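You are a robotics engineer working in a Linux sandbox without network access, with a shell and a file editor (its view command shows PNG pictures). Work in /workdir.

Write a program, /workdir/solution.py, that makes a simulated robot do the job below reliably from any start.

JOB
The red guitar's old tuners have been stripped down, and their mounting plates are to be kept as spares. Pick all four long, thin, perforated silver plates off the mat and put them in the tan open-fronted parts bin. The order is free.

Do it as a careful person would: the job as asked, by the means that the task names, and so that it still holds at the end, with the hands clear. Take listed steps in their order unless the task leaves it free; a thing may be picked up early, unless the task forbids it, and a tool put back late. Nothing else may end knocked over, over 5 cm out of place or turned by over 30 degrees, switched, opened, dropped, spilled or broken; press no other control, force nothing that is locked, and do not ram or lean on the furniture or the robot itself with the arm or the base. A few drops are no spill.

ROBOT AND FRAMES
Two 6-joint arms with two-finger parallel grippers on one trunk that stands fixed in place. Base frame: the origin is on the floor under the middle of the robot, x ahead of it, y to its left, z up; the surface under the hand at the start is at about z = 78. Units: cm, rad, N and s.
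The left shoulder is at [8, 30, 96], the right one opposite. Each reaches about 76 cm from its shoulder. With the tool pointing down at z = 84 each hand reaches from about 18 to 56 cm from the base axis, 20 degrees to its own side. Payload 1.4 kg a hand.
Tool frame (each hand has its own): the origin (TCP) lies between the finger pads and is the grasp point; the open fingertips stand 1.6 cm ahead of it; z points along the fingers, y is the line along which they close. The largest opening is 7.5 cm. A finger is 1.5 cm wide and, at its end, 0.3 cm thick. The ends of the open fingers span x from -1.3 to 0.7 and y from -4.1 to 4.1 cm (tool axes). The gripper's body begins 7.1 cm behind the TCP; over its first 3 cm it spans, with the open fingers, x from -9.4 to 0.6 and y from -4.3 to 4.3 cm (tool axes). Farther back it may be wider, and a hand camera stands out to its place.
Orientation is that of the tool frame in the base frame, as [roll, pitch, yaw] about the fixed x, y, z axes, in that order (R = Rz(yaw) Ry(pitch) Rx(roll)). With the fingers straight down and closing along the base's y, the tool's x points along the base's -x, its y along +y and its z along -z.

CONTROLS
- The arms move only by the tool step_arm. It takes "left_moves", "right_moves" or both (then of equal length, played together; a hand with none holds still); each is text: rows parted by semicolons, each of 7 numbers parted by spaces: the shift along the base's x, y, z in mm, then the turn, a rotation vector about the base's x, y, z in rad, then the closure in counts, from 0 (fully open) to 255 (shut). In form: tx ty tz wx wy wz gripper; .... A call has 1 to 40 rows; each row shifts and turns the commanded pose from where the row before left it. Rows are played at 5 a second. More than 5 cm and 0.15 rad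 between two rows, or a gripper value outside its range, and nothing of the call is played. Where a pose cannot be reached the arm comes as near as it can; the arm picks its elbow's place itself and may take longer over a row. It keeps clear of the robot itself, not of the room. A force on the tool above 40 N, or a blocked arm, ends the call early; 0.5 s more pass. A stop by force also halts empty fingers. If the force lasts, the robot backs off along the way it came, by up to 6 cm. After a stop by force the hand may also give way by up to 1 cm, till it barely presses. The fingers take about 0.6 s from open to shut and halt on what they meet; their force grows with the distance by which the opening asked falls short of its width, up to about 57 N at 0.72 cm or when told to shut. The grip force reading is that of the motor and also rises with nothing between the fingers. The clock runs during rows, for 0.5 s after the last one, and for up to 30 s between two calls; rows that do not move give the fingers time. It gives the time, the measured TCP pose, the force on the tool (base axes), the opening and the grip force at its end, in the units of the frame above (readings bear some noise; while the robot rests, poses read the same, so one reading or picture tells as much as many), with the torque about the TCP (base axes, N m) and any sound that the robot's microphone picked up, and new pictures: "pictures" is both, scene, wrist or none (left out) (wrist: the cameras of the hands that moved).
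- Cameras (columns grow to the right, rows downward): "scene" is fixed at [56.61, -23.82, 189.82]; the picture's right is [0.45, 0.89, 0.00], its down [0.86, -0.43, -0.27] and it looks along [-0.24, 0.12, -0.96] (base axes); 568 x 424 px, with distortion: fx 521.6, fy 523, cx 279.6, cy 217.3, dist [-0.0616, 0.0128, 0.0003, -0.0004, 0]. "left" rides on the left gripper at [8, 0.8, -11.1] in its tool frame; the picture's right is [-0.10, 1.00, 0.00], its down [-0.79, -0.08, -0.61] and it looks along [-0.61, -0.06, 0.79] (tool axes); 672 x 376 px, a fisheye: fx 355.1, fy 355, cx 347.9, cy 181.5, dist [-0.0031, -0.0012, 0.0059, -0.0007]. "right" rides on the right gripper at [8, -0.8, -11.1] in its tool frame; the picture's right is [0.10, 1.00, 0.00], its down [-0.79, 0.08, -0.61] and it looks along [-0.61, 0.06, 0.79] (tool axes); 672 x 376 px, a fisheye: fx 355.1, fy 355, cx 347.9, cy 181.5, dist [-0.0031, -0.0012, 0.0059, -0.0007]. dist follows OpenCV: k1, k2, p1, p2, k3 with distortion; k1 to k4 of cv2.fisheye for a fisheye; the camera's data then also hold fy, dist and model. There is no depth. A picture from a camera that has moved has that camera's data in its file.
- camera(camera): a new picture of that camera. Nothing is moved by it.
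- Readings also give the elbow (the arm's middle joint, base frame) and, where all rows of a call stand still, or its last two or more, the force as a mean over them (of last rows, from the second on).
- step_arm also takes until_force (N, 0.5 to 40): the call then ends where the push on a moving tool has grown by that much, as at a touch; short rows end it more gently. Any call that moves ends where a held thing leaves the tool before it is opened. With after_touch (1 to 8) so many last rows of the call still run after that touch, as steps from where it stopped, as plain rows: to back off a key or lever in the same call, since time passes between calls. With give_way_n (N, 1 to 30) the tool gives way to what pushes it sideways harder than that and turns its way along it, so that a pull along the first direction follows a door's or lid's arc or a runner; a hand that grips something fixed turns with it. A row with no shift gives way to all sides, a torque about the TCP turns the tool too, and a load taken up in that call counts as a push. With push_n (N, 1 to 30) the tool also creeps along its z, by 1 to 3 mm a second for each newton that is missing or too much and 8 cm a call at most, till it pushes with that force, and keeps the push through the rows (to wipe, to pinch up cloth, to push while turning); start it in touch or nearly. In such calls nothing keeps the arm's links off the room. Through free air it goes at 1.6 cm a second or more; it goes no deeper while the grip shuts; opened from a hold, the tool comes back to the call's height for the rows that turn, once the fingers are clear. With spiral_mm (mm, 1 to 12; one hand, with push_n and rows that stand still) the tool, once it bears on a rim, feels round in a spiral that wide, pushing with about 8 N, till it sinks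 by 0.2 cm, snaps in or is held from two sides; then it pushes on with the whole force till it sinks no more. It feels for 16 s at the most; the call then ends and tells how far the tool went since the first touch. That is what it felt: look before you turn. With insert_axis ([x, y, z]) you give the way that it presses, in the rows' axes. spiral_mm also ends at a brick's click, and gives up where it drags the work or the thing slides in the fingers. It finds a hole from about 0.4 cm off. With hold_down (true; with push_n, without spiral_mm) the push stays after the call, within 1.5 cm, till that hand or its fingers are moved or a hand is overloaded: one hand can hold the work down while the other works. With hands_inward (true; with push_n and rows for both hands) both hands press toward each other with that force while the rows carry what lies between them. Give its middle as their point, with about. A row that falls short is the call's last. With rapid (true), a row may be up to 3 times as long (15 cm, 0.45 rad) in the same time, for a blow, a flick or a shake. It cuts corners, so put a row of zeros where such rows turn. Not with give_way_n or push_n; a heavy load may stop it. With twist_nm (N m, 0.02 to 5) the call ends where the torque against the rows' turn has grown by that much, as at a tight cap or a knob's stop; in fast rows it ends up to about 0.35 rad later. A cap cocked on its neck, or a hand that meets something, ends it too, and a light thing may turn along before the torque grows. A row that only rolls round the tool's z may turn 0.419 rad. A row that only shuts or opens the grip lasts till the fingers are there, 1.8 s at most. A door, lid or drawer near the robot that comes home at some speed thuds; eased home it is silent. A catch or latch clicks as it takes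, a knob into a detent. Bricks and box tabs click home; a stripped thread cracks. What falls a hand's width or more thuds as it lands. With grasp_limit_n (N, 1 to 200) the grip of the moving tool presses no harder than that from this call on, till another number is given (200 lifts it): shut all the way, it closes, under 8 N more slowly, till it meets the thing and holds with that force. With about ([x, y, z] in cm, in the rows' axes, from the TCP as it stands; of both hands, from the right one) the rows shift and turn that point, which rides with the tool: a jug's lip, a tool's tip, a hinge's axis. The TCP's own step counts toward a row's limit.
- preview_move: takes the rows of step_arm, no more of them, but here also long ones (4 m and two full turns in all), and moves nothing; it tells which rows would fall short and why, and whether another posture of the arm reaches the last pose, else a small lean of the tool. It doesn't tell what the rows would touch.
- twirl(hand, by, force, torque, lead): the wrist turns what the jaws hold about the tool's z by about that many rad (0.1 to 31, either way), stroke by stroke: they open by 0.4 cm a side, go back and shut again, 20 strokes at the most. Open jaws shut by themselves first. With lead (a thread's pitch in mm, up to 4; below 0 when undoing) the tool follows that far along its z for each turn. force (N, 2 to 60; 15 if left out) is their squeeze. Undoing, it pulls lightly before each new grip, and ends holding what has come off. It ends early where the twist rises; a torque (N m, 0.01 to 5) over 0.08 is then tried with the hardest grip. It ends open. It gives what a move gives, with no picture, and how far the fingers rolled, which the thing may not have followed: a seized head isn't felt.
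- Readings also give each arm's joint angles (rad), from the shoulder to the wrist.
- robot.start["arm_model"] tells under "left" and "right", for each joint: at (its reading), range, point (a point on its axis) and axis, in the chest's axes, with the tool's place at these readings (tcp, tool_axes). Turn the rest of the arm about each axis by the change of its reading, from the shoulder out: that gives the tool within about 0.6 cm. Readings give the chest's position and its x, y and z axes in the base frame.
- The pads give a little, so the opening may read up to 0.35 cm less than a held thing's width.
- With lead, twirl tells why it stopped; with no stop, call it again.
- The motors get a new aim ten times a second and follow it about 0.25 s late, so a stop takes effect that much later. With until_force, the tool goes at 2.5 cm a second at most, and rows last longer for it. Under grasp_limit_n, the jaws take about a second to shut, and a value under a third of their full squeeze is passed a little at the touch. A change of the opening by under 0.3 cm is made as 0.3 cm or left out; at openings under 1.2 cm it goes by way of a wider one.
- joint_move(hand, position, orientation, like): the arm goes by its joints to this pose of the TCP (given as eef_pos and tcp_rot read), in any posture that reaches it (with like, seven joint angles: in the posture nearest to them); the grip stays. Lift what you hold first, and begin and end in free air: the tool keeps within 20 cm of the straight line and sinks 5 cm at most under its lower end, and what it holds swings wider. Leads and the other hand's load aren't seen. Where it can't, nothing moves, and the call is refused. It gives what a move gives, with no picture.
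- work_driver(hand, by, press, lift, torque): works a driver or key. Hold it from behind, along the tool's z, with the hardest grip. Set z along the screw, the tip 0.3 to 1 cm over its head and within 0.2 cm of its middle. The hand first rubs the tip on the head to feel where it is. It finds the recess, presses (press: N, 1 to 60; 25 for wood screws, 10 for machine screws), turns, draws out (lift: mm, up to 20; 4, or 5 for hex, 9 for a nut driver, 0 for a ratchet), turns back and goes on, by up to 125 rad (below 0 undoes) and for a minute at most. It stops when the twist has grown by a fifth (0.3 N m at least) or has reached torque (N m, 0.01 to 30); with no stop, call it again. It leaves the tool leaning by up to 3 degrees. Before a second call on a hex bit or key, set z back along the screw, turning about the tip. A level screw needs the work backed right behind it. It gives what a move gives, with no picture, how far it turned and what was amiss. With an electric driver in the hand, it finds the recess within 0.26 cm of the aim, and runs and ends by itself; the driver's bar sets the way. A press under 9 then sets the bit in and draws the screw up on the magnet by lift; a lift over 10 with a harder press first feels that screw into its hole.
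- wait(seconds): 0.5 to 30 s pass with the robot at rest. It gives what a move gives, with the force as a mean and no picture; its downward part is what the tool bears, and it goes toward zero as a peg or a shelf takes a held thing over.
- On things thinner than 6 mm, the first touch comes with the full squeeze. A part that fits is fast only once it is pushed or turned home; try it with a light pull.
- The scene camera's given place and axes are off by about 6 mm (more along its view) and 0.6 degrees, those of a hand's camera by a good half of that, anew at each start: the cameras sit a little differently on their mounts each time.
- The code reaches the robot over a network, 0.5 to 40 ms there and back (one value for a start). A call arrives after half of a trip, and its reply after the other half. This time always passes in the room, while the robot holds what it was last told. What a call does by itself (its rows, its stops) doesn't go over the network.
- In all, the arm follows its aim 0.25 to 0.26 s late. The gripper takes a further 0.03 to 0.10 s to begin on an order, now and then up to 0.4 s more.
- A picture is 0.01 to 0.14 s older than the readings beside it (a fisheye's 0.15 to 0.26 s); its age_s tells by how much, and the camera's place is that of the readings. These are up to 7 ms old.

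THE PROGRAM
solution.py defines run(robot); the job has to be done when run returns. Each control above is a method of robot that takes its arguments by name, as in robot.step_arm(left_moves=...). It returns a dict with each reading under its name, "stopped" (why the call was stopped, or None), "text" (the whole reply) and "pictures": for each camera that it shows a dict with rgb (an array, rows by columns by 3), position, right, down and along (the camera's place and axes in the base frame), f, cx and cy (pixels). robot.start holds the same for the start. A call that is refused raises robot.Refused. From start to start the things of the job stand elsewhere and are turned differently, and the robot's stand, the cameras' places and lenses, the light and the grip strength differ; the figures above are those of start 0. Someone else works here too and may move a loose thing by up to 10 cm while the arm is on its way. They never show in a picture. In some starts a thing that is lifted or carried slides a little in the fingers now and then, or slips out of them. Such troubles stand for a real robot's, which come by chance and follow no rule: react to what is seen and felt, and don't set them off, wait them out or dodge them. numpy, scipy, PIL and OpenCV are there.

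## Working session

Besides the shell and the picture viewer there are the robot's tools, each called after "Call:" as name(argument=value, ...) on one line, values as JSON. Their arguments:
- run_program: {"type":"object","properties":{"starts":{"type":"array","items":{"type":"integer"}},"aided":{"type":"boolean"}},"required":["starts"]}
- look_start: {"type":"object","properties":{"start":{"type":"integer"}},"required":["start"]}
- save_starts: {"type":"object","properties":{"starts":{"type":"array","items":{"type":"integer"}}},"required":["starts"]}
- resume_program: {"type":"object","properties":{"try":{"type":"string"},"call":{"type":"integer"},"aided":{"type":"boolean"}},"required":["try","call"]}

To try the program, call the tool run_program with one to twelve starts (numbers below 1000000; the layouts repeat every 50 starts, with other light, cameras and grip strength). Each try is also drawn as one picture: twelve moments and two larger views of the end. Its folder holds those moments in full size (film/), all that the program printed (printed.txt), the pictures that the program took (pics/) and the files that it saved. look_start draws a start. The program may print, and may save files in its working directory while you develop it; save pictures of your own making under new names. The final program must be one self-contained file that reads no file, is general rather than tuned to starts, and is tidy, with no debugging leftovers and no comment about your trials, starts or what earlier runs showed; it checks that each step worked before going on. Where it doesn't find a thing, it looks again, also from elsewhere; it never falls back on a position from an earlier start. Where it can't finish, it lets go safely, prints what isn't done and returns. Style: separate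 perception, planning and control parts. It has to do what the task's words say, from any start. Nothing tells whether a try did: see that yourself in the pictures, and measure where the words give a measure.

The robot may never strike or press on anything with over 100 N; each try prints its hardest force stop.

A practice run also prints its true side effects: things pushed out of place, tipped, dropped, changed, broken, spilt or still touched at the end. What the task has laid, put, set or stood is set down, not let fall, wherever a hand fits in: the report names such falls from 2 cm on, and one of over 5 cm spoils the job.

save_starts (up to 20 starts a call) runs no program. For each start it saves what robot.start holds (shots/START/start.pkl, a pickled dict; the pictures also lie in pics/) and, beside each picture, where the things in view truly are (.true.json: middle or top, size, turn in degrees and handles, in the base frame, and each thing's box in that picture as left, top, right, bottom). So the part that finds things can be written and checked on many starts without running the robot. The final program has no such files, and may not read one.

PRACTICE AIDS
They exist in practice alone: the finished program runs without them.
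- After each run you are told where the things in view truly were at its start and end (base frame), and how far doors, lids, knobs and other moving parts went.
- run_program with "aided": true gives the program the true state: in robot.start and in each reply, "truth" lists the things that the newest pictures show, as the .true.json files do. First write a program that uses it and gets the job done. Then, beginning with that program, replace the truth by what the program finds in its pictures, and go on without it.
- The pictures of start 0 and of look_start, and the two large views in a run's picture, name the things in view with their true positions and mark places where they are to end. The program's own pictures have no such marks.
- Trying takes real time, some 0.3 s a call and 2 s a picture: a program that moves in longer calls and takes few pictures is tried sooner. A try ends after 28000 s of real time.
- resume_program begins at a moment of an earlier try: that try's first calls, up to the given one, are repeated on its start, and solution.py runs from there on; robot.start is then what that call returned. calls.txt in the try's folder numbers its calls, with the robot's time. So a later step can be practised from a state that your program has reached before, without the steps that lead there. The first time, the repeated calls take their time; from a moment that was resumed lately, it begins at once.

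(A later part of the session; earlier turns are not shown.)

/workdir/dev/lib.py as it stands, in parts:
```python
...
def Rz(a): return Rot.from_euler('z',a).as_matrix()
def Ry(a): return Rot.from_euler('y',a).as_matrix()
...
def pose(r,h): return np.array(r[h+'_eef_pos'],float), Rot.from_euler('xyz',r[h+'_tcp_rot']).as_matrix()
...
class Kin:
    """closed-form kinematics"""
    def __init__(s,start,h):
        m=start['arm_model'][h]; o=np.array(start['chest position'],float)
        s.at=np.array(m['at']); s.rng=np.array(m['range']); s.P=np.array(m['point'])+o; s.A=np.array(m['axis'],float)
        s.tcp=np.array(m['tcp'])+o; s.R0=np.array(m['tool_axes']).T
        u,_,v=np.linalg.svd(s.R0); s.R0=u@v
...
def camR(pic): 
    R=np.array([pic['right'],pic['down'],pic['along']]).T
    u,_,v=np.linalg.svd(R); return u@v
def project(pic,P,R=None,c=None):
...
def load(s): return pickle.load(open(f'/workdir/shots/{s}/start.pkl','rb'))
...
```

View /workdir/dev/a.png

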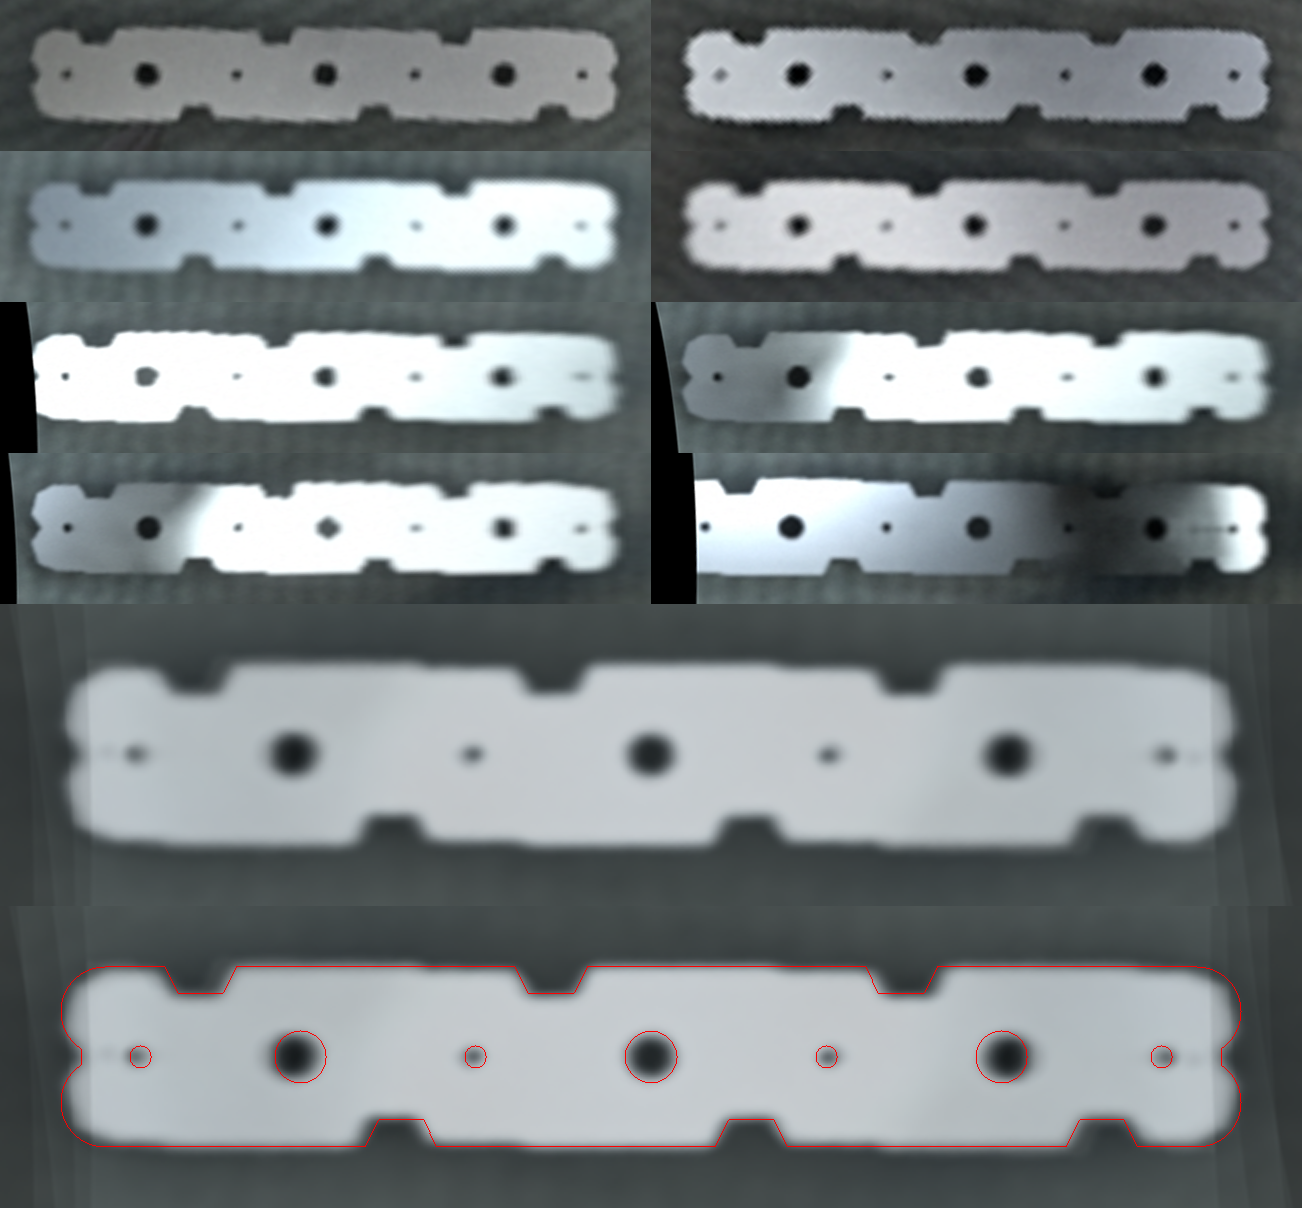

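```bash
cd /workdir; cat > dev/fit.py <<'E'
import sys; sys.path.insert(0,'/workdir/dev')
from lib import *
from scipy.optimize import least_squares
half=np.array([(5.78,0),(5.9,.3),(5.8,.66),(5.5,.86),(4.95,.88),(4.82,.62),(4.38,.62),(4.24,.9),(1.36,.89),(1.22,.62),(.78,.62),(.64,.9),(-2.24,.89),(-2.38,.62),(-2.82,.62),(-2.96,.9),(-5,.88),(-5.5,.84),(-5.8,.66),(-5.9,.3)])
OUT=np.vstack([half,-half])
def plate_edges():
    P=[];T=[]
    for a,b in zip(OUT,np.roll(OUT,-1,0)):
        l=np.linalg.norm(b-a); n=max(1,int(round(l/0.3)))
        for k in range(n): P.append(a+(b-a)*(k+.5)/n); T.append((b-a)/l)
    for x in (-3.6,0,3.6):
        for a in np.arange(8)*np.pi/4: P.append([x+.25*np.cos(a),.25*np.sin(a)]); T.append([np.sin(a),-np.cos(a)])
    z=np.zeros((len(P),1)); return np.hstack([P,z]),np.hstack([T,z])
PE,PT=plate_edges()
def bin_faces(d):
    # x: toward the open front
    xb,xf,w,H,hf,wb=d
    f=[[(xb,-wb,0),(xf,-wb,0),(xf,wb,0),(xb,wb,0)],[(xb,-wb,0),(xb,wb,0),(xb,w,H),(xb,-w,H)],[(xf,-wb,0),(xf,wb,0),(xf,w,hf),(xf,-w,hf)]]
    for s in(1,-1): f.append([(xb,s*wb,0),(xf,s*wb,0),(xf,s*w,H),(xb,s*w,H)])
    return np.array(f,float)
D0=np.array([-11.75,11.6,7.4,12.5,6.3,7.3])
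def bin_edges(d,n=14):
    F=bin_faces(d); P=[];T=[]
    for f in F:
        for a,b in zip(f,np.roll(f,-1,0)):
            for k in range(n): P.append(a+(b-a)*(k+.5)/n); T.append((b-a)/np.linalg.norm(b-a))
    return np.array(P),np.array(T)
def place(P,pose,z): return P@Rz(pose[2]).T+[pose[0],pose[1],z]
def tan(rgb):
    f=cv2.GaussianBlur(rgb.astype(np.float32),(0,0),0.8)
    return (f[...,0]-f[...,2])/(f[...,0]+f[...,2]+25)
def lin(im,uv): return cv2.remap(im,uv[...,0].astype(np.float32),uv[...,1].astype(np.float32),cv2.INTER_LINEAR,borderMode=cv2.BORDER_REPLICATE)
def search(im,uv,n,k,sig=None):
    s=np.arange(-k-1,k+1.01,.5); prof=lin(im,uv[:,None]+s[None,:,None]*n[:,None])
    g=prof[:,:-4]-prof[:,4:]; s=s[2:-2]
    i=np.argmax(g*np.exp(-.5*(s/(sig or k))**2),1); r=np.arange(len(g))
    for _ in range(3):
        i=np.clip(i,1,len(s)-2); i=i+np.argmax([g[r,i-1],g[r,i],g[r,i+1]],0)-1
    ok=(i>0)&(i<len(s)-1); i=np.clip(i,1,len(s)-2)
    a,b,c=g[r,i-1],g[r,i],g[r,i+1]
    return s[i]+.5*np.clip(.5*(a-c)/(a-2*b+c-1e-9),-1,1),b*ok
def normals(pic,P,T,R,c):
    uv=project(pic,P,R,c); t=project(pic,P+.01*T,R,c)-uv; t/=np.linalg.norm(t,axis=1)[:,None]+1e-12
    return uv,np.stack([-t[:,1],t[:,0]],1)
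def inside(pic,uv,m=4):
    h,w=pic['rgb'].shape[:2]; return (uv[:,0]>m)&(uv[:,0]<w-m)&(uv[:,1]>m)&(uv[:,1]<h-m)
def polymask(pic,faces,R,c):
    m=np.zeros(pic['rgb'].shape[:2],np.uint8)
    for f in faces:
        pts=np.vstack([np.linspace(a,b,12,endpoint=False) for a,b in zip(f,np.roll(f,-1,0))])
        cv2.fillPoly(m,[np.round(project(pic,pts,R,c)*8).astype(np.int32)],1,shift=3)
    return m.astype(np.float32)
def finger_mask(pic,r,h):
    p,R=pose(r,h); w=r[h+'_gripper_width']/2; m=np.zeros(pic['rgb'].shape[:2],np.uint8)
    for s in(1,-1):
        P=np.array([(.4,s*w,1.7),(.4,s*(w+.3),1.7),(.8,s*(w+2.9),-5.8),(.8,s*(w+2.9),-8),(-9,s*w,-8),(-9,s*w,-5.8),(-1,s*w,1.7)])
        cv2.fillConvexPoly(m,cv2.convexHull(project(pic,P@R.T+p).astype(np.int32)),1)
    m[300:,120:600]=1
    return cv2.dilate(m,np.ones((25,25),np.uint8)).astype(np.float32)
def bin_obs(pic,T,bp,d,R,c,k,occ):
    P,Tn=bin_edges(d); P=place(P,bp,78); Tn=Tn@Rz(bp[2]).T
    uv,n=normals(pic,P,Tn,R,c); M=polymask(pic,[place(f,bp,78) for f in bin_faces(d)],R,c)
    a=lin(M,(uv+2.5*n)[None])[0]; b=lin(M,(uv-2.5*n)[None])[0]; n=n*np.sign(b-a+1e-6)[:,None]
    ok=(np.abs(a-b)>.9)&inside(pic,uv); s,g=search(T,uv,n,k); q=uv+s[:,None]*n
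    ok&=(g>.03)&(lin(occ,q[None])[0]<.1)&(lin(T,(q-3*n)[None])[0]>.2)&(lin(T,(q+4*n)[None])[0]<.2)
    return np.where(ok)[0],q[ok],n[ok]
def plate_obs(pic,G,pp,R,c,k,occ,z):
    P=place(PE,pp,z); uv,n=normals(pic,P,PT@Rz(pp[2]).T,R,c)
    s,g=search(G,uv,n,k); q=uv+s[:,None]*n
    ok=inside(pic,uv)&(g>6)&(lin(occ,q[None])[0]<.1)
    return np.where(ok)[0],q[ok],n[ok]
def gray(rgb): return cv2.GaussianBlur(rgb.astype(np.float32).mean(-1),(0,0),.7)
def fit_view(r,h,d=D0,z=78.2,draw=False):
    pic=r['pictures'][h]; R0=camR(pic); c0=np.array(pic['position']); T=tan(pic['rgb']); G=gray(pic['rgb']); occ=finger_mask(pic,r,h)
    b=[t for t in r['truth'] if t['name']=='parts bin'][0]; bp=(*b['centre'][:2],np.radians(b['yaw']-90))
    pls=[(*t['centre'][:2],np.radians(t['yaw'])) for t in r['truth'] if t['name']=='tuner plate']
    cam=lambda x:(Rot.from_rotvec(x[:3]).as_matrix()@R0,c0+x[3:6])
    # coarse: rotation search
    from scipy.optimize import minimize
    Gs=cv2.GaussianBlur(G,(0,0),2); best=None
    u=np.linspace(-5.3,5.3,9); I=np.stack([u,0*u,0*u],1); 
    def score(x):
        R,c=cam(x); s=0
        for pp in pls:
            a=project(pic,place(I,pp,z),R,c); w=inside(pic,a)*(lin(occ,a[None])[0]<.1)
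            o=np.maximum(*[lin(Gs,project(pic,place(I+[0,v,0],pp,z),R,c)[None])[0] for v in(1.5,-1.5)])
            s+=(w*np.clip(np.log((lin(Gs,a[None])[0]+5)/(o+5)),-.2,.4)).sum()
        P,Tn=bin_edges(d,4); 
        a=project(pic,place(SIL,bp,78),R,c); w=inside(pic,a)*(lin(occ,a[None])[0]<.1)
        s+=(w*(np.clip(lin(T,(a-5*SN)[None])[0],0,.3)-np.clip(lin(T,(a+5*SN)[None])[0],0,.3))).sum()*.5
        return s
    P,Tn=bin_edges(d); uv,n=normals(pic,place(P,bp,78),Tn@Rz(bp[2]).T,R0,c0); M=polymask(pic,[place(f,bp,78) for f in bin_faces(d)],R0,c0)
    a=lin(M,(uv+2.5*n)[None])[0]; b=lin(M,(uv-2.5*n)[None])[0]; n=n*np.sign(b-a+1e-6)[:,None]; ok=np.abs(a-b)>.9; SIL=P[ok]; SN=n[ok]
    g=np.radians(np.arange(-7.5,7.6,1.5))
    x=max([np.r_[R0@[a,b,c],0,0,0] for a in g for b in g for c in (-.05,0,.05)],key=score)
    x=np.r_[x,0,np.zeros(3*len(pls))]
    for k in (10,8,6,4,3,2,2):
        R,c=cam(x); ob=bin_obs(pic,T,bp,d,R,c,k,occ); op=[plate_obs(pic,G,pp+x[7+3*i:10+3*i],R,c,min(k,6),occ,z) for i,pp in enumerate(pls)]
        PB=place(bin_edges(d)[0][ob[0]],bp,78)
        def res(x):
            R,c=cam(x); o=[((project(pic,PB,R,c)-ob[1])*ob[2]).sum(1)*.5]
            for i,(pp,q) in enumerate(zip(pls,op)): o.append(((project(pic,place(PE[q[0]],pp+x[7+3*i:10+3*i],z),R,c)-q[1])*q[2]).sum(1)+x[6])
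            return np.concatenate(o)
        def full(x):
            e=res(x); sc=k/5; return np.r_[np.sign(e)*np.sqrt(np.log1p((e/sc)**2)),x[:3]/.07,x[3:6]/1.,x[6]/.3,(x[7:].reshape(-1,3)/[.015,.015,.003]).ravel()]
        so=least_squares(full,x,x_scale='jac',max_nfev=15); x=so.x
    cov=np.linalg.inv(so.jac.T@so.jac); R,c=cam(x); e=res(x)
    im=None
    if draw:
        im=cv2.resize(pic['rgb'][:,:,::-1],None,fx=1,fy=1).copy()
        for p in np.vstack([project(pic,PB,R,c)]+[project(pic,place(PE[q[0]],pp,z),R,c) for pp,q in zip(pls,op)]): cv2.circle(im,tuple(int(round(v)) for v in p),1,(0,0,255),-1)
    return dict(R=R,c=c,R0=R0,c0=c0,x=x,cov=cov,e=e,im=im,ob=ob,op=op,bp=bp,pls=pls,pic=pic)
if __name__=='__main__':
    np.set_printoptions(precision=2,suppress=True,linewidth=200)
    log=pickle.load(open(sys.argv[1],'rb')); ims=[]; out=[]
    for i,(h,r,cmd) in enumerate(log):
        if h=='scene': continue
        f=fit_view(r,h,draw=True); p,Rt=pose(r,h); dR=f['R']@f['R0'].T; pt=dR@(p-f['c0'])+f['c']
        print(i,h[0],'rot',np.degrees(f['x'][:3]),'tcp',pt-p,'sd',np.degrees(np.sqrt(np.diag(f['cov'])[:3]).max()).round(2),len(f['ob'][0]),[len(q[0]) for q in f['op']],np.median(np.abs(f['e'])).round(2),f['x'][6].round(2))
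        ims.append(f['im']); f.update(h=h,r=r); out.append(f)
    pickle.dump(out,open(sys.argv[1]+'.fit','wb'))
    cv2.imwrite('dev/a.png',np.vstack([np.hstack([ims[j] for j in js]) for js in ((0,3),(6,8),(14,20))]))
E
time python3 dev/fit.py runs/003_start14/log.pkl
```

```text
1 l rot [-2.22 -3.83  2.22] tcp [ 0.   -0.57  1.  ] sd 0.16 98 [0, 21, 0, 109] 0.29 0.5
2 l rot [-1.55 -3.58  0.51] tcp [ 0.06 -0.03  1.71] sd 0.13 88 [0, 8, 0, 28] 0.19 0.46
3 l rot [-2.36 -4.54  2.77] tcp [-0.4   0.62  1.04] sd 0.2 71 [0, 1, 0, 73] 0.23 0.6
4 l rot [-3.68 -2.26  1.69] tcp [-0.08 -0.5   1.07] sd 0.12 63 [16, 25, 0, 0] 0.29 0.06
5 l rot [-3.58 -1.18  0.83] tcp [ 0.24 -1.16  0.77] sd 0.16 52 [5, 80, 0] 0.21 0.18
6 l rot [-4.88 -1.79  1.68] tcp [-0.26 -0.91  0.04] sd 0.41 26 [0, 0, 25, 0] 0.16 0.21
7 l rot [-4.9  -0.16  1.72] tcp [-0.63 -1.25 -0.15] sd 0.11 60 [33, 115, 43, 105] 0.31 0.48
8 l rot [-4.32 -3.43  1.89] tcp [-0.15 -0.95  0.02] sd 0.13 91 [0, 103, 27, 77] 0.27 0.38
9 l rot [-4.26 -3.23  1.54] tcp [-0.02 -0.99  0.06] sd 0.09 70 [10, 99, 69, 114] 0.31 0.57
10 l rot [-2.94 -3.63  1.98] tcp [ 0.04 -0.86 -0.09] sd 0.33 43 [7, 0, 0, 71] 0.18 0.87
11 l rot [-3.48 -3.04  3.45] tcp [-0.63 -1.15 -0.13] sd 0.3 45 [0, 0, 0, 64] 0.28 0.64
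12 l rot [-3.34 -3.63  1.87] tcp [ 0.25 -0.17  0.08] sd 0.19 14 [0, 0, 96, 101] 0.25 0.55
13 l rot [-3.08 -4.47  1.84] tcp [ 0.47 -0.17 -0.31] sd 0.19 64 [1, 2, 116, 116] 0.23 0.68
14 r rot [-3.98 -0.95  2.91] tcp [-0.34  0.86 -0.02] sd 0.21 43 [113, 112, 0, 0] 0.22 0.44
15 r rot [-2.17 -3.2   0.7 ] tcp [-0.95  0.13 -0.18] sd 0.14 47 [13, 107, 1, 5] 0.3 0.5
16 r rot [-3.45 -0.54  3.3 ] tcp [ 0.26 -0.45  0.54] sd 0.19 83 [2, 0, 0, 4] 0.14 -0.14
17 r rot [-3.56 -0.87  2.36] tcp [ 0.46  0.26 -0.17] sd 0.14 65 [0, 0, 63, 0] 0.25 -0.12
18 r rot [-3.9  -1.02  2.97] tcp [ 0.69  0.38 -0.27] sd 0.39 24 [0, 0, 65, 0] 0.17 0.18
19 r rot [-3.72 -0.98  2.82] tcp [ 0.53  0.46 -0.4 ] sd 0.17 13 [109, 0, 57, 88] 0.3 0.43
20 r rot [-0.87 -3.16  3.98] tcp [-0.32 -0.69  0.09] sd 0.16 64 [114, 40, 21, 2] 0.28 0.59
21 r rot [-3.38 -0.49  2.95] tcp [ 0.16  0.52 -0.11] sd 0.2 42 [107, 14, 16, 0] 0.26 0.71
22 r rot [-3.   -0.49  3.12] tcp [ 0.11  0.38 -0.14] sd 0.15 47 [115, 41, 0, 17] 0.34 0.85
23 r rot [-1.73 -0.13  4.05] tcp [ 0.26  0.26 -0.16] sd 0.29 14 [111, 35, 0, 0] 0.31 0.99
24 r rot [-1.24 -0.88  3.29] tcp [-0.01  0.03 -0.11] sd 0.23 4 [85, 88, 0, 0] 0.36 0.78
25 r rot [-1.36  3.01  3.09] tcp [ 0.49  0.09 -0.09] sd 0.56 8 [105, 0, 0, 0] 0.25 0.79
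26 r rot [-1.88  0.25  3.84] tcp [ 0.27  0.29 -0.22] sd 0.23 28 [116, 59, 0, 10] 0.24 0.55
real	0m19.978s
user	0m19.872s
sys	0m0.225s
```

View /workdir/dev/a.png

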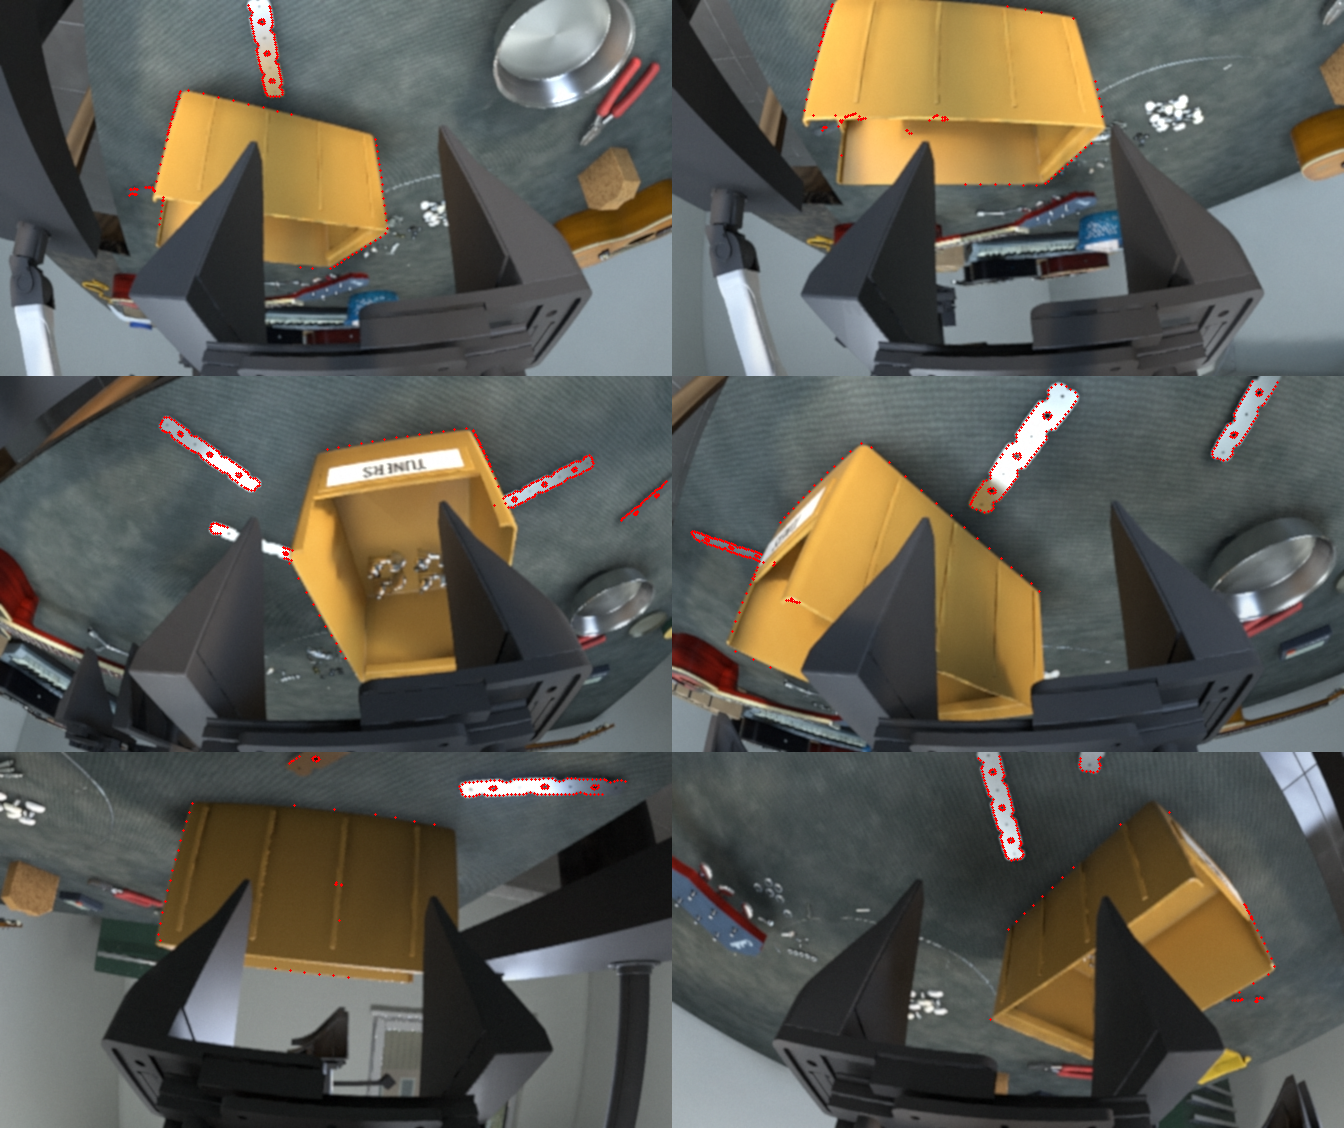

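```bash
cd /workdir; python3 - <<'E'
import re
s=open('dev/fit.py').read()
s=s.replace("op=[plate_obs(pic,G,pp+x[7+3*i:10+3*i],R,c,min(k,6),occ,z)","occ2=np.maximum(occ,cv2.dilate(polymask(pic,[place(f,bp,78) for f in bin_faces(d)],R,c),np.ones((7,7))));op=[plate_obs(pic,G,pp+x[7+3*i:10+3*i],R,c,min(k,6),occ2,z)")
s=s.replace("xb,xf,w,H,hf,wb=d","xb,xf,w,H,hf,wb,xb0,xf0=d")
s=s.replace("""    f=[[(xb,-wb,0),(xf,-wb,0),(xf,wb,0),(xb,wb,0)],[(xb,-wb,0),(xb,wb,0),(xb,w,H),(xb,-w,H)],[(xf,-wb,0),(xf,wb,0),(xf,w,hf),(xf,-w,hf)]]
    for s in(1,-1): f.append([(xb,s*wb,0),(xf,s*wb,0),(xf,s*w,H),(xb,s*w,H)])""","""    a=hf/H; wm=wb+(w-wb)*a; xm=xf0+(xf-xf0)*a
    f=[[(xb0,-wb,0),(xf0,-wb,0),(xf0,wb,0),(xb0,wb,0)],[(xb0,-wb,0),(xb0,wb,0),(xb,w,H),(xb,-w,H)],[(xf0,-wb,0),(xf0,wb,0),(xm,wm,hf),(xm,-wm,hf)]]
    for s in(1,-1): f.append([(xb0,s*wb,0),(xf0,s*wb,0),(xf,s*w,H),(xb,s*w,H)])""")
s=s.replace("D0=np.array([-11.75,11.6,7.4,12.5,6.3,7.3])","D0=np.array([-11.75,11.7,7.45,12.5,6.3,7.0,-11.3,11.3])")
open('dev/fit.py','w').write(s)
E
cat > dev/dims.py <<'E'
from fit import *
import scipy.sparse as sp
np.set_printoptions(precision=2,suppress=True,linewidth=200)
log=pickle.load(open('/workdir/runs/003_start14/log.pkl','rb'))
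d=D0.copy(); z=78.2
for it in range(3):
    F=[fit_view(r,h,d,z) for h,r,_ in log[1:11]+log[13:24]]
    def res(X):
        dd=X[:8]; zz=X[8]; o=[]; BE=bin_edges(dd)[0]
        for j,f in enumerate(F):
            x=X[10+7*j:17+7*j]; R=Rot.from_rotvec(x[:3]).as_matrix()@f['R0']; c=f['c0']+x[3:6]; pic=f['pic']; ob=f['ob']
            o.append((((project(pic,place(BE[ob[0]],f['bp'],78),R,c)-ob[1])*ob[2]).sum(1)+X[9])*.7)
            for i,(pp,q) in enumerate(zip(f['pls'],f['op'])): o.append(((project(pic,place(PE[q[0]],pp+f['x'][7+3*i:10+3*i],zz),R,c)-q[1])*q[2]).sum(1)+x[6])
            o.append(x[6:]*.5)
        return np.concatenate(o+[(X[[3]]-12.5)*30])
    X=np.r_[d,z,0,np.concatenate([f['x'][:7] for f in F])]
    so=least_squares(res,X,loss='cauchy',f_scale=.5,x_scale='jac',max_nfev=12); d=so.x[:8]; z=so.x[8]; print(so.x[:10],np.median(np.abs(so.fun)))
E
cd dev; time python3 dims.py
```

```text
[-11.59  11.65   7.42  12.49   6.45   6.93 -11.27  11.24  78.23   0.69] 0.24960737321623305
[-11.44  11.52   7.36  12.28   6.4    6.79 -11.28  11.14  78.17   1.53] 0.250111394515626
[-11.45  11.6    7.37  12.49   6.33   6.73 -11.39  11.24  78.32   0.02] 0.23953825653747401
real	1m23.867s
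user	1m30.197s
sys	0m0.161s
```

```bash
cd /workdir; sed -i 's/^D0=.*/D0=np.array([-11.55,11.62,7.4,12.5,6.4,6.85,-11.28,11.22])/' dev/fit.py; python3 dev/fit.py runs/003_start14/log.pkl >/dev/null
cat > dev/model.py <<'E'
from fit import *
np.set_printoptions(precision=2,suppress=True,linewidth=200)
start=load(0)
def frames(k,q):
    R=np.eye(3); t=np.zeros(3); o=[]
    for i in (0,1,3,4,5,6):
        a=k.A[i]/np.linalg.norm(k.A[i]); o.append((R@k.P[i]+t,R@a))
        Ri=Rot.from_rotvec(a*(q[i]-k.at[i])).as_matrix(); t=R@(k.P[i]-Ri@k.P[i])+t; R=R@Ri
    return o
for fn in sys.argv[1:]:
  F=pickle.load(open(fn,'rb'))
  for h in ('left','right'):
    k=Kin(start,h); fs=[f for f in F if f['h']==h and sum(len(q[0]) for q in f['op'])>60]
    rows=[]
    for f in fs:
        r=f['r']; q=np.array(r[h+'_joint angles']); p,Rt=pose(r,h); fr=frames(k,q); c0=f['c0']
        tw=lambda pt,a: np.r_[a,np.cross(a,c0-pt)]
        J=np.array([tw(pt,a) for pt,a in fr]).T
        ms=[(1.4,(fr[1][0]+fr[2][0])/2,1),(1.0,(fr[2][0]+fr[3][0])/2,2),(.45,fr[3][0],3),(.4,fr[4][0],4),(.7,p+Rt@[-4.4,0,-9],5)]
        tq=np.array([sum(m*np.cross(x-pt,[0,0,-9.8])@a/100 for m,x,j in ms if j>=i) for i,(pt,a) in enumerate(fr)])
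        B={'j':(J,.04),'t':(np.vstack([np.zeros((3,3)),np.eye(3)]),1.),'tool':(np.array([tw(p,a) for a in Rt.T]).T,.04),
           'mount':(np.hstack([np.array([tw(c0,a) for a in Rt.T]).T*.006,np.vstack([np.zeros((3,3)),Rt])*.25]),1.),
           'g':(J[:,1:5]*tq[1:5],.01),'base':(np.array([tw(p,a) for a in np.eye(3)]).T,.04),'back':(J[:,1:5]*np.tanh(tq[1:5]/.05),.01)}
        W=np.linalg.cholesky(np.linalg.inv(f['cov'][:6,:6]*2+np.diag([.004]*3+[.1]*3)**2)).T
        rows.append((B,W,f['x'][:6],tq,p-c0))
    for names in (['t','base'],['j','mount'],['j','mount','t'],['j','mount','tool'],['j','mount','g'],['j','mount','g','back'],['j','mount','g','tool','t']):
        A=[np.hstack([B[n][0]*B[n][1] for n in names]) for B,*_ in rows]; n=A[0].shape[1]
        M=np.vstack([r[1]@a for r,a in zip(rows,A)]+[np.eye(n)]); y=np.concatenate([r[1]@r[2] for r in rows]+[np.zeros(n)])
        x=np.linalg.lstsq(M,y,rcond=None)[0]; e=np.array([a@x-r[2] for a,r in zip(A,rows)])
        et=np.array([ee[3:]+np.cross(ee[:3],r[4]) for ee,r in zip(e,rows)])
        print(h,len(rows),names,'chi',round(((M@x-y)**2).sum()),'rot',np.degrees(e[:,:3].std(0)),'tcp',np.sqrt((et**2).mean(0)),'j',np.degrees(x[:6]*.04) if 'j' in names else '')
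E
cd dev; python3 model.py ../runs/003_start14/log.pkl.fit
```

```text
left 10 ['t', 'base'] chi 859 rot [1.25 1.34 0.87] tcp [0.37 0.49 0.63] j 
left 10 ['j', 'mount'] chi 456 rot [0.8  0.76 0.6 ] tcp [0.25 0.38 0.53] j [-0.63 -2.84  5.35 -6.62 -3.62  1.23]
left 10 ['j', 'mount', 't'] chi 382 rot [0.8  0.76 0.59] tcp [0.19 0.26 0.54] j [-0.94 -0.63  1.98 -5.51 -3.57  0.95]
left 10 ['j', 'mount', 'tool'] chi 448 rot [0.78 0.77 0.59] tcp [0.25 0.38 0.53] j [-0.66 -2.81  5.29 -6.54 -3.68  0.69]
left 10 ['j', 'mount', 'g'] chi 449 rot [0.76 0.72 0.61] tcp [0.25 0.37 0.54] j [-0.59 -3.66  4.34 -6.75 -3.61  1.27]
left 10 ['j', 'mount', 'g', 'back'] chi 449 rot [0.75 0.72 0.61] tcp [0.25 0.37 0.54] j [-0.6  -3.43  4.03 -6.59 -3.63  1.26]
left 10 ['j', 'mount', 'g', 'tool', 't'] chi 370 rot [0.74 0.73 0.59] tcp [0.21 0.25 0.54] j [-0.88 -0.39  0.88 -5.87 -3.62  0.45]
right 11 ['t', 'base'] chi 478 rot [1.27 1.   0.64] tcp [0.37 0.27 0.26] j 
right 11 ['j', 'mount'] chi 305 rot [1.15 0.62 0.47] tcp [0.21 0.23 0.25] j [ 0.47  0.54 -0.44  0.43  1.45 -2.86]
right 11 ['j', 'mount', 't'] chi 294 rot [1.14 0.62 0.47] tcp [0.21 0.22 0.26] j [ 0.44  0.1   0.58 -0.1   1.45 -2.88]
right 11 ['j', 'mount', 'tool'] chi 299 rot [1.16 0.62 0.47] tcp [0.21 0.23 0.25] j [ 0.45  0.56 -0.52  0.52  1.43 -0.6 ]
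right 11 ['j', 'mount', 'g'] chi 278 rot [1.05 0.72 0.47] tcp [0.2  0.22 0.28] j [ 0.49 -1.83 -0.65  0.34  1.52 -2.83]
right 11 ['j', 'mount', 'g', 'back'] chi 258 rot [0.94 0.69 0.48] tcp [0.21 0.24 0.28] j [ 0.54 -1.68 -0.26  0.02  1.54 -2.78]
right 11 ['j', 'mount', 'g', 'tool', 't'] chi 261 rot [1.06 0.72 0.47] tcp [0.19 0.22 0.28] j [ 0.48 -2.55  0.52 -0.06  1.49 -0.56]
```

```bash
cd /workdir
cat > dev/p1.py <<'E'
"""Pick the four tuner plates off the mat and lay them in the parts bin.

Units are cm, rad and N. Poses are 4 x 4 matrices in the base frame.

Models      shapes of the plate, the bin and the hand; the arm's kinematics
Perception  finds the bin and the plates, and where each hand truly is
Planning    chooses a hand, a pinch, a place in the bin and clear ways between
Control     plays the plans, and checks every step before it goes on
"""
import itertools
from dataclasses import dataclass, field, replace

import cv2
import numpy as np
from scipy.optimize import least_squares, minimize
from scipy.spatial.transform import Rotation

# =============================================================================
# Models
# =============================================================================

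PLATE_COUNT = 4
MAT_Z = 78.0
PLATE_HALF = np.array([5.9, 0.9, 0.2])
PLATE_Z = MAT_Z + PLATE_HALF[2]
PLATE_HOLES = (-3.6, 0.0, 3.6)
PLATE_HALF_OUTLINE = np.array([
    (5.78, 0.0), (5.9, 0.3), (5.8, 0.66), (5.5, 0.86), (4.95, 0.88), (4.82, 0.62), (4.38, 0.62),
    (4.24, 0.9), (1.36, 0.89), (1.22, 0.62), (0.78, 0.62), (0.64, 0.9), (-2.24, 0.89),
    (-2.38, 0.62), (-2.82, 0.62), (-2.96, 0.9), (-5.0, 0.88), (-5.5, 0.84), (-5.8, 0.66),
    (-5.9, 0.3)])

# The bin's frame lies on the mat under its middle, with x toward the open front.
BIN_TOP = np.array([11.6, 7.4, 12.5])
BIN_FOOT = np.array([11.25, 6.85, 0.0])
BIN_LIP = 6.4
BIN_FLOOR = 0.5
BIN_SOLIDS = np.array([
    [(-11.75, 6.7, 0), (11.75, 7.5, 12.5)],         # side walls
    [(-11.75, -7.5, 0), (11.75, -6.7, 12.5)],
    [(-11.75, -7.5, 0), (-11.0, 7.5, 12.5)],        # back wall and its ledge
    [(-11.75, -7.5, 11.0), (-10.2, 7.5, 12.5)],
    [(10.95, -7.5, 0), (11.75, 7.5, 6.6)],          # front lip
    [(-11.0, -6.7, 0), (-2.4, 6.7, 3.2)]])          # the parts kept at the back
TRUNK_SOLID = np.array([[(-15, -40, 84), (13.5, 40, 93)]])

FULL_OPENING = 7.5
FINGERTIP = np.array([-0.3, 0.0, 1.6])
TOOL_DOWN = np.diag([-1.0, 1.0, -1.0, 1.0])


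def shift(x=0.0, y=0.0, z=0.0):
    """Translations; like turn(), it takes numbers or arrays."""
    offset = np.stack(np.broadcast_arrays(x, y, z), -1)
    pose = np.tile(np.eye(4), offset.shape[:-1] + (1, 1))
    pose[..., :3, 3] = offset
    return pose


def turn(axis, angle):
    i, j = {"x": (1, 2), "y": (2, 0), "z": (0, 1)}[axis]
    pose = np.tile(np.eye(4), np.shape(angle) + (1, 1))
    pose[..., i, i] = pose[..., j, j] = np.cos(angle)
    pose[..., j, i] = np.sin(angle)
    pose[..., i, j] = -np.sin(angle)
    return pose


def make_pose(rotation, position):
    pose = shift(*position)
    pose[:3, :3] = rotation
    return pose


def flat_pose(x, y, z, yaw):
    return shift(x, y, z) @ turn("z", yaw)


def yaw_of(pose):
    return np.arctan2(pose[..., 1, 0], pose[..., 0, 0])


def apply(pose, points):
    return points @ np.swapaxes(pose[..., :3, :3], -1, -2) + pose[..., None, :3, 3]


def nudge(pose, step):
    """The pose shifted by step[:3] and turned about its origin by the vector step[3:]."""
    return make_pose(Rotation.from_rotvec(step[3:]).as_matrix() @ pose[:3, :3],
                     pose[:3, 3] + step[:3])


def step_between(first, second):
    """The inverse of nudge()."""
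    rotation = Rotation.from_matrix(second[:3, :3] @ first[:3, :3].T)
    return np.r_[second[:3, 3] - first[:3, 3], rotation.as_rotvec()]


def gap_between(first, second):
    step = step_between(first, second)
    return np.linalg.norm(step[:3]), np.linalg.norm(step[3:])


def straight_way(first, second, length=2.0, angle=0.1):
    """Evenly spaced poses after the first, up to and with the second."""
    distance, rotation = gap_between(first, second)
    count = max(1, int(np.ceil(max(distance / length, rotation / angle))))
    step = step_between(first, second)
    return np.array([nudge(first, step * k / count) for k in range(1, count + 1)])


def grid(*axes):
    """All combinations of the values, one array for each axis."""
    return np.array(list(itertools.product(*axes)), float).T


def box_skin(low, high, spacing=1.3):
    """Points on the surface of a box."""
    axes = [np.linspace(a, b, int(np.ceil((b - a) / spacing)) + 1) for a, b in zip(low, high)]
    points = grid(*axes).T
    return points[(np.isclose(points, low) | np.isclose(points, high)).any(1)]


def finger_points(opening, side):
    """Points on the back of one finger (side is 1 or -1), in the tool frame."""
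    points = []
    for z, rear, front, thickness in [
            (1.6, -0.75, 0.15, 0.3), (0.8, -1.3, 0.4, 0.5), (-0.3, -2.2, 0.6, 0.9),
            (-1.6, -3.3, 0.7, 1.4), (-2.8, -4.4, 0.8, 1.9), (-3.9, -5.7, 0.9, 2.4),
            (-4.7, -7.3, 1.0, 2.8), (-5.5, -9.3, 1.1, 3.3), (-7.1, -9.3, 1.1, 3.3)]:
        along = np.linspace(rear, front, int(np.ceil((front - rear) / 1.3)) + 1)
        points += [(x, side * (opening / 2 + thickness), z) for x in along]
        points += [(x, side * opening / 2, z) for x in (rear, front)]
    return np.array(points)


def _palm_points():
    angle, z = grid(np.arange(12) * np.pi / 6, np.arange(-19.0, -10.0, 1.5))
    motor = np.c_[-4.4 + 3.0 * np.cos(angle), 3.0 * np.sin(angle), z]
    return np.vstack([
        box_skin((-9.4, -4.3, -10.1), (0.6, 4.3, -7.1)),
        box_skin((-9.6, -1.8, -12.8), (-7.0, 1.8, -10.1)),
        box_skin((-1.5, -1.2, -12.9), (7.2, 1.2, -11.6), 2.0),      # camera stalk
        box_skin((7.2, -2.0, -13.5), (10.3, 2.0, -10.5), 2.0),      # camera
        motor])


PALM_POINTS = _palm_points()
PLATE_POINTS = box_skin(-PLATE_HALF, PLATE_HALF, 1.8)


def hand_points(opening, load=None):
    """The hand's surface in the tool frame, with a plate held at the pose `load`."""
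    parts = [finger_points(opening, 1), finger_points(opening, -1), PALM_POINTS]
    return np.vstack(parts if load is None else parts + [apply(load, PLATE_POINTS)])


class Kinematics:
    """One arm's joints and links, and the running estimate of how its readings err.

    The true tool pose is forward(readings + error[:6]), shifted by error[6:].
    """

    SHOULDER, UPPER_ARM, FOREARM, WRIST = 2.0, 26.4, (-6.0, 24.5), 7.4
    TOOL = (4.4, 0.0, 16.63)
    ELBOW_MIN = 0.5                     # below this the arm is all but stretched out
    ERROR_SPREAD = np.array([0.015, 0.02, 0.03, 0.06, 0.06, 0.06, 1.0, 1.0, 0.7])
    ERROR_DRIFT = np.array([0.002, 0.002, 0.003, 0.012, 0.012, 0.012, 0.15, 0.15, 0.15])

    def __init__(self, start, side):
        model = start["arm_model"][side]
        self.base = np.array(start["chest position"]) + [*model["point"][0][:2], 0.0]
        self.sign = np.sign(model["axis"][0][2])
        self.low, self.high = np.delete(np.array(model["range"]), 2, 0).T
        self.low[2] = self.ELBOW_MIN
        self.error = np.zeros(9)
        self.covariance = np.diag(self.ERROR_SPREAD ** 2)

    def forward(self, joints):
        q = np.moveaxis(np.asarray(joints), -1, 0)
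        return (shift(*self.base) @ turn("z", self.sign * q[0]) @ shift(x=self.SHOULDER)
                @ turn("y", q[1]) @ shift(z=self.UPPER_ARM)
                @ turn("y", q[2]) @ shift(x=self.FOREARM[0], z=self.FOREARM[1])
                @ turn("y", q[3]) @ shift(z=self.WRIST)
                @ turn("x", self.sign * (q[4] - np.pi / 2)) @ turn("z", self.sign * q[5])
                @ shift(*self.TOOL))

    def true_pose(self, joints, error=None):
        error = self.error if error is None else error
        return shift(*error[6:]) @ self.forward(joints + error[:6])

    def joints_for(self, pose):
        """The readings at which the tool truly has this pose; NaN out of reach."""
        wrist = (pose @ shift(*-np.array(self.TOOL)))[..., :3, 3] - self.base - self.error[6:]
        swing = np.arctan2(wrist[..., 1], wrist[..., 0])
        local = turn("z", -swing) @ pose
        dip = np.arctan2(local[..., 0, 2], local[..., 2, 2]) % (2 * np.pi)
        out = np.hypot(wrist[..., 0], wrist[..., 1]) - self.SHOULDER - self.WRIST * np.sin(dip)
        up = wrist[..., 2] - self.WRIST * np.cos(dip)
        upper, fore = self.UPPER_ARM, np.hypot(*self.FOREARM)
        cosine = (out ** 2 + up ** 2 - upper ** 2 - fore ** 2) / (2 * upper * fore)
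        bend = np.arccos(np.where(np.abs(cosine) <= 1, cosine, np.nan))
        shoulder = np.arctan2(out, up) - np.arctan2(fore * np.sin(bend), upper + fore * cosine)
        elbow = bend - np.arctan2(*self.FOREARM)
        return np.stack([
            self.sign * swing, shoulder, elbow, dip - shoulder - elbow,
            np.pi / 2 - self.sign * np.arcsin(np.clip(local[..., 1, 2], -1, 1)),
            self.sign * np.arctan2(local[..., 1, 0], local[..., 1, 1])], -1) - self.error[:6]

    def slack(self, joints):
        """How far the joints are from their nearest end; negative out of reach."""
        room = np.minimum(joints - self.low, self.high - joints)
        room[..., 2] *= 0.4             # a nearly straight elbow gains little reach
        return np.nan_to_num(room.min(-1), nan=-1.0)

E
cat > dev/t_hand.py <<'E'
import sys; sys.path.insert(0,'/workdir/dev')
import lib, pickle
from p1 import *
log=pickle.load(open('/workdir/runs/002_start5/log.pkl','rb'))
st=lib.load(5)
for h in('left','right'):
    k=Kinematics(st,h); q=np.delete(st[h+'_joint angles'],2); p,R=lib.pose(st,h); print(gap_between(k.forward(q),make_pose(R,p)),k.joints_for(make_pose(R,p))-q)
R=lib.Rz(-0.6)@lib.Ry(-np.pi/2)@lib.DOWN; ims=[]
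for l,w,a,p in zip(log[1:],(7.5,3.5,1.8,1.8,7.5,1.8),(0,0,0,1,1,-1),[(48.69,1.45,123.05)]*3+[(48.87,1.3,122.6)]*2+[(48.65,1.1,122.64)]):
    pic=l['pictures']['scene']; T=make_pose(R@lib.Rz(a*np.pi/2),p)
    T=nudge(T,np.array(eval(sys.argv[1])))
    im=cv2.resize((255*(pic['rgb'][0:260,130:350,::-1]/255.)**0.6).astype(np.uint8),None,fx=2.5,fy=2.5,interpolation=cv2.INTER_CUBIC)
    for u in (lib.project(pic,apply(T,hand_points(w)))-[130,0]+.5)*2.5: cv2.circle(im,tuple(int(x) for x in u),1,(0,0,255),-1)
    ims.append(im)
cv2.imwrite('/workdir/dev/a.png',np.vstack([np.hstack(ims[:3]),np.hstack(ims[3:])])[:1150])
E
python3 dev/t_hand.py "[0,0,0,0,0,0]"
```

```text
(np.float64(0.07494476489112173), np.float64(0.0026568634204481656)) [ 0.00018748  0.00101131  0.00114262  0.00040857  0.00036187 -0.00040519]
(np.float64(0.038798916815907115), np.float64(0.0007657842171855028)) [-9.23471742e-04  1.14868614e-04 -6.75021585e-05  5.70620837e-04
  2.03743077e-04 -5.16183505e-04]
```

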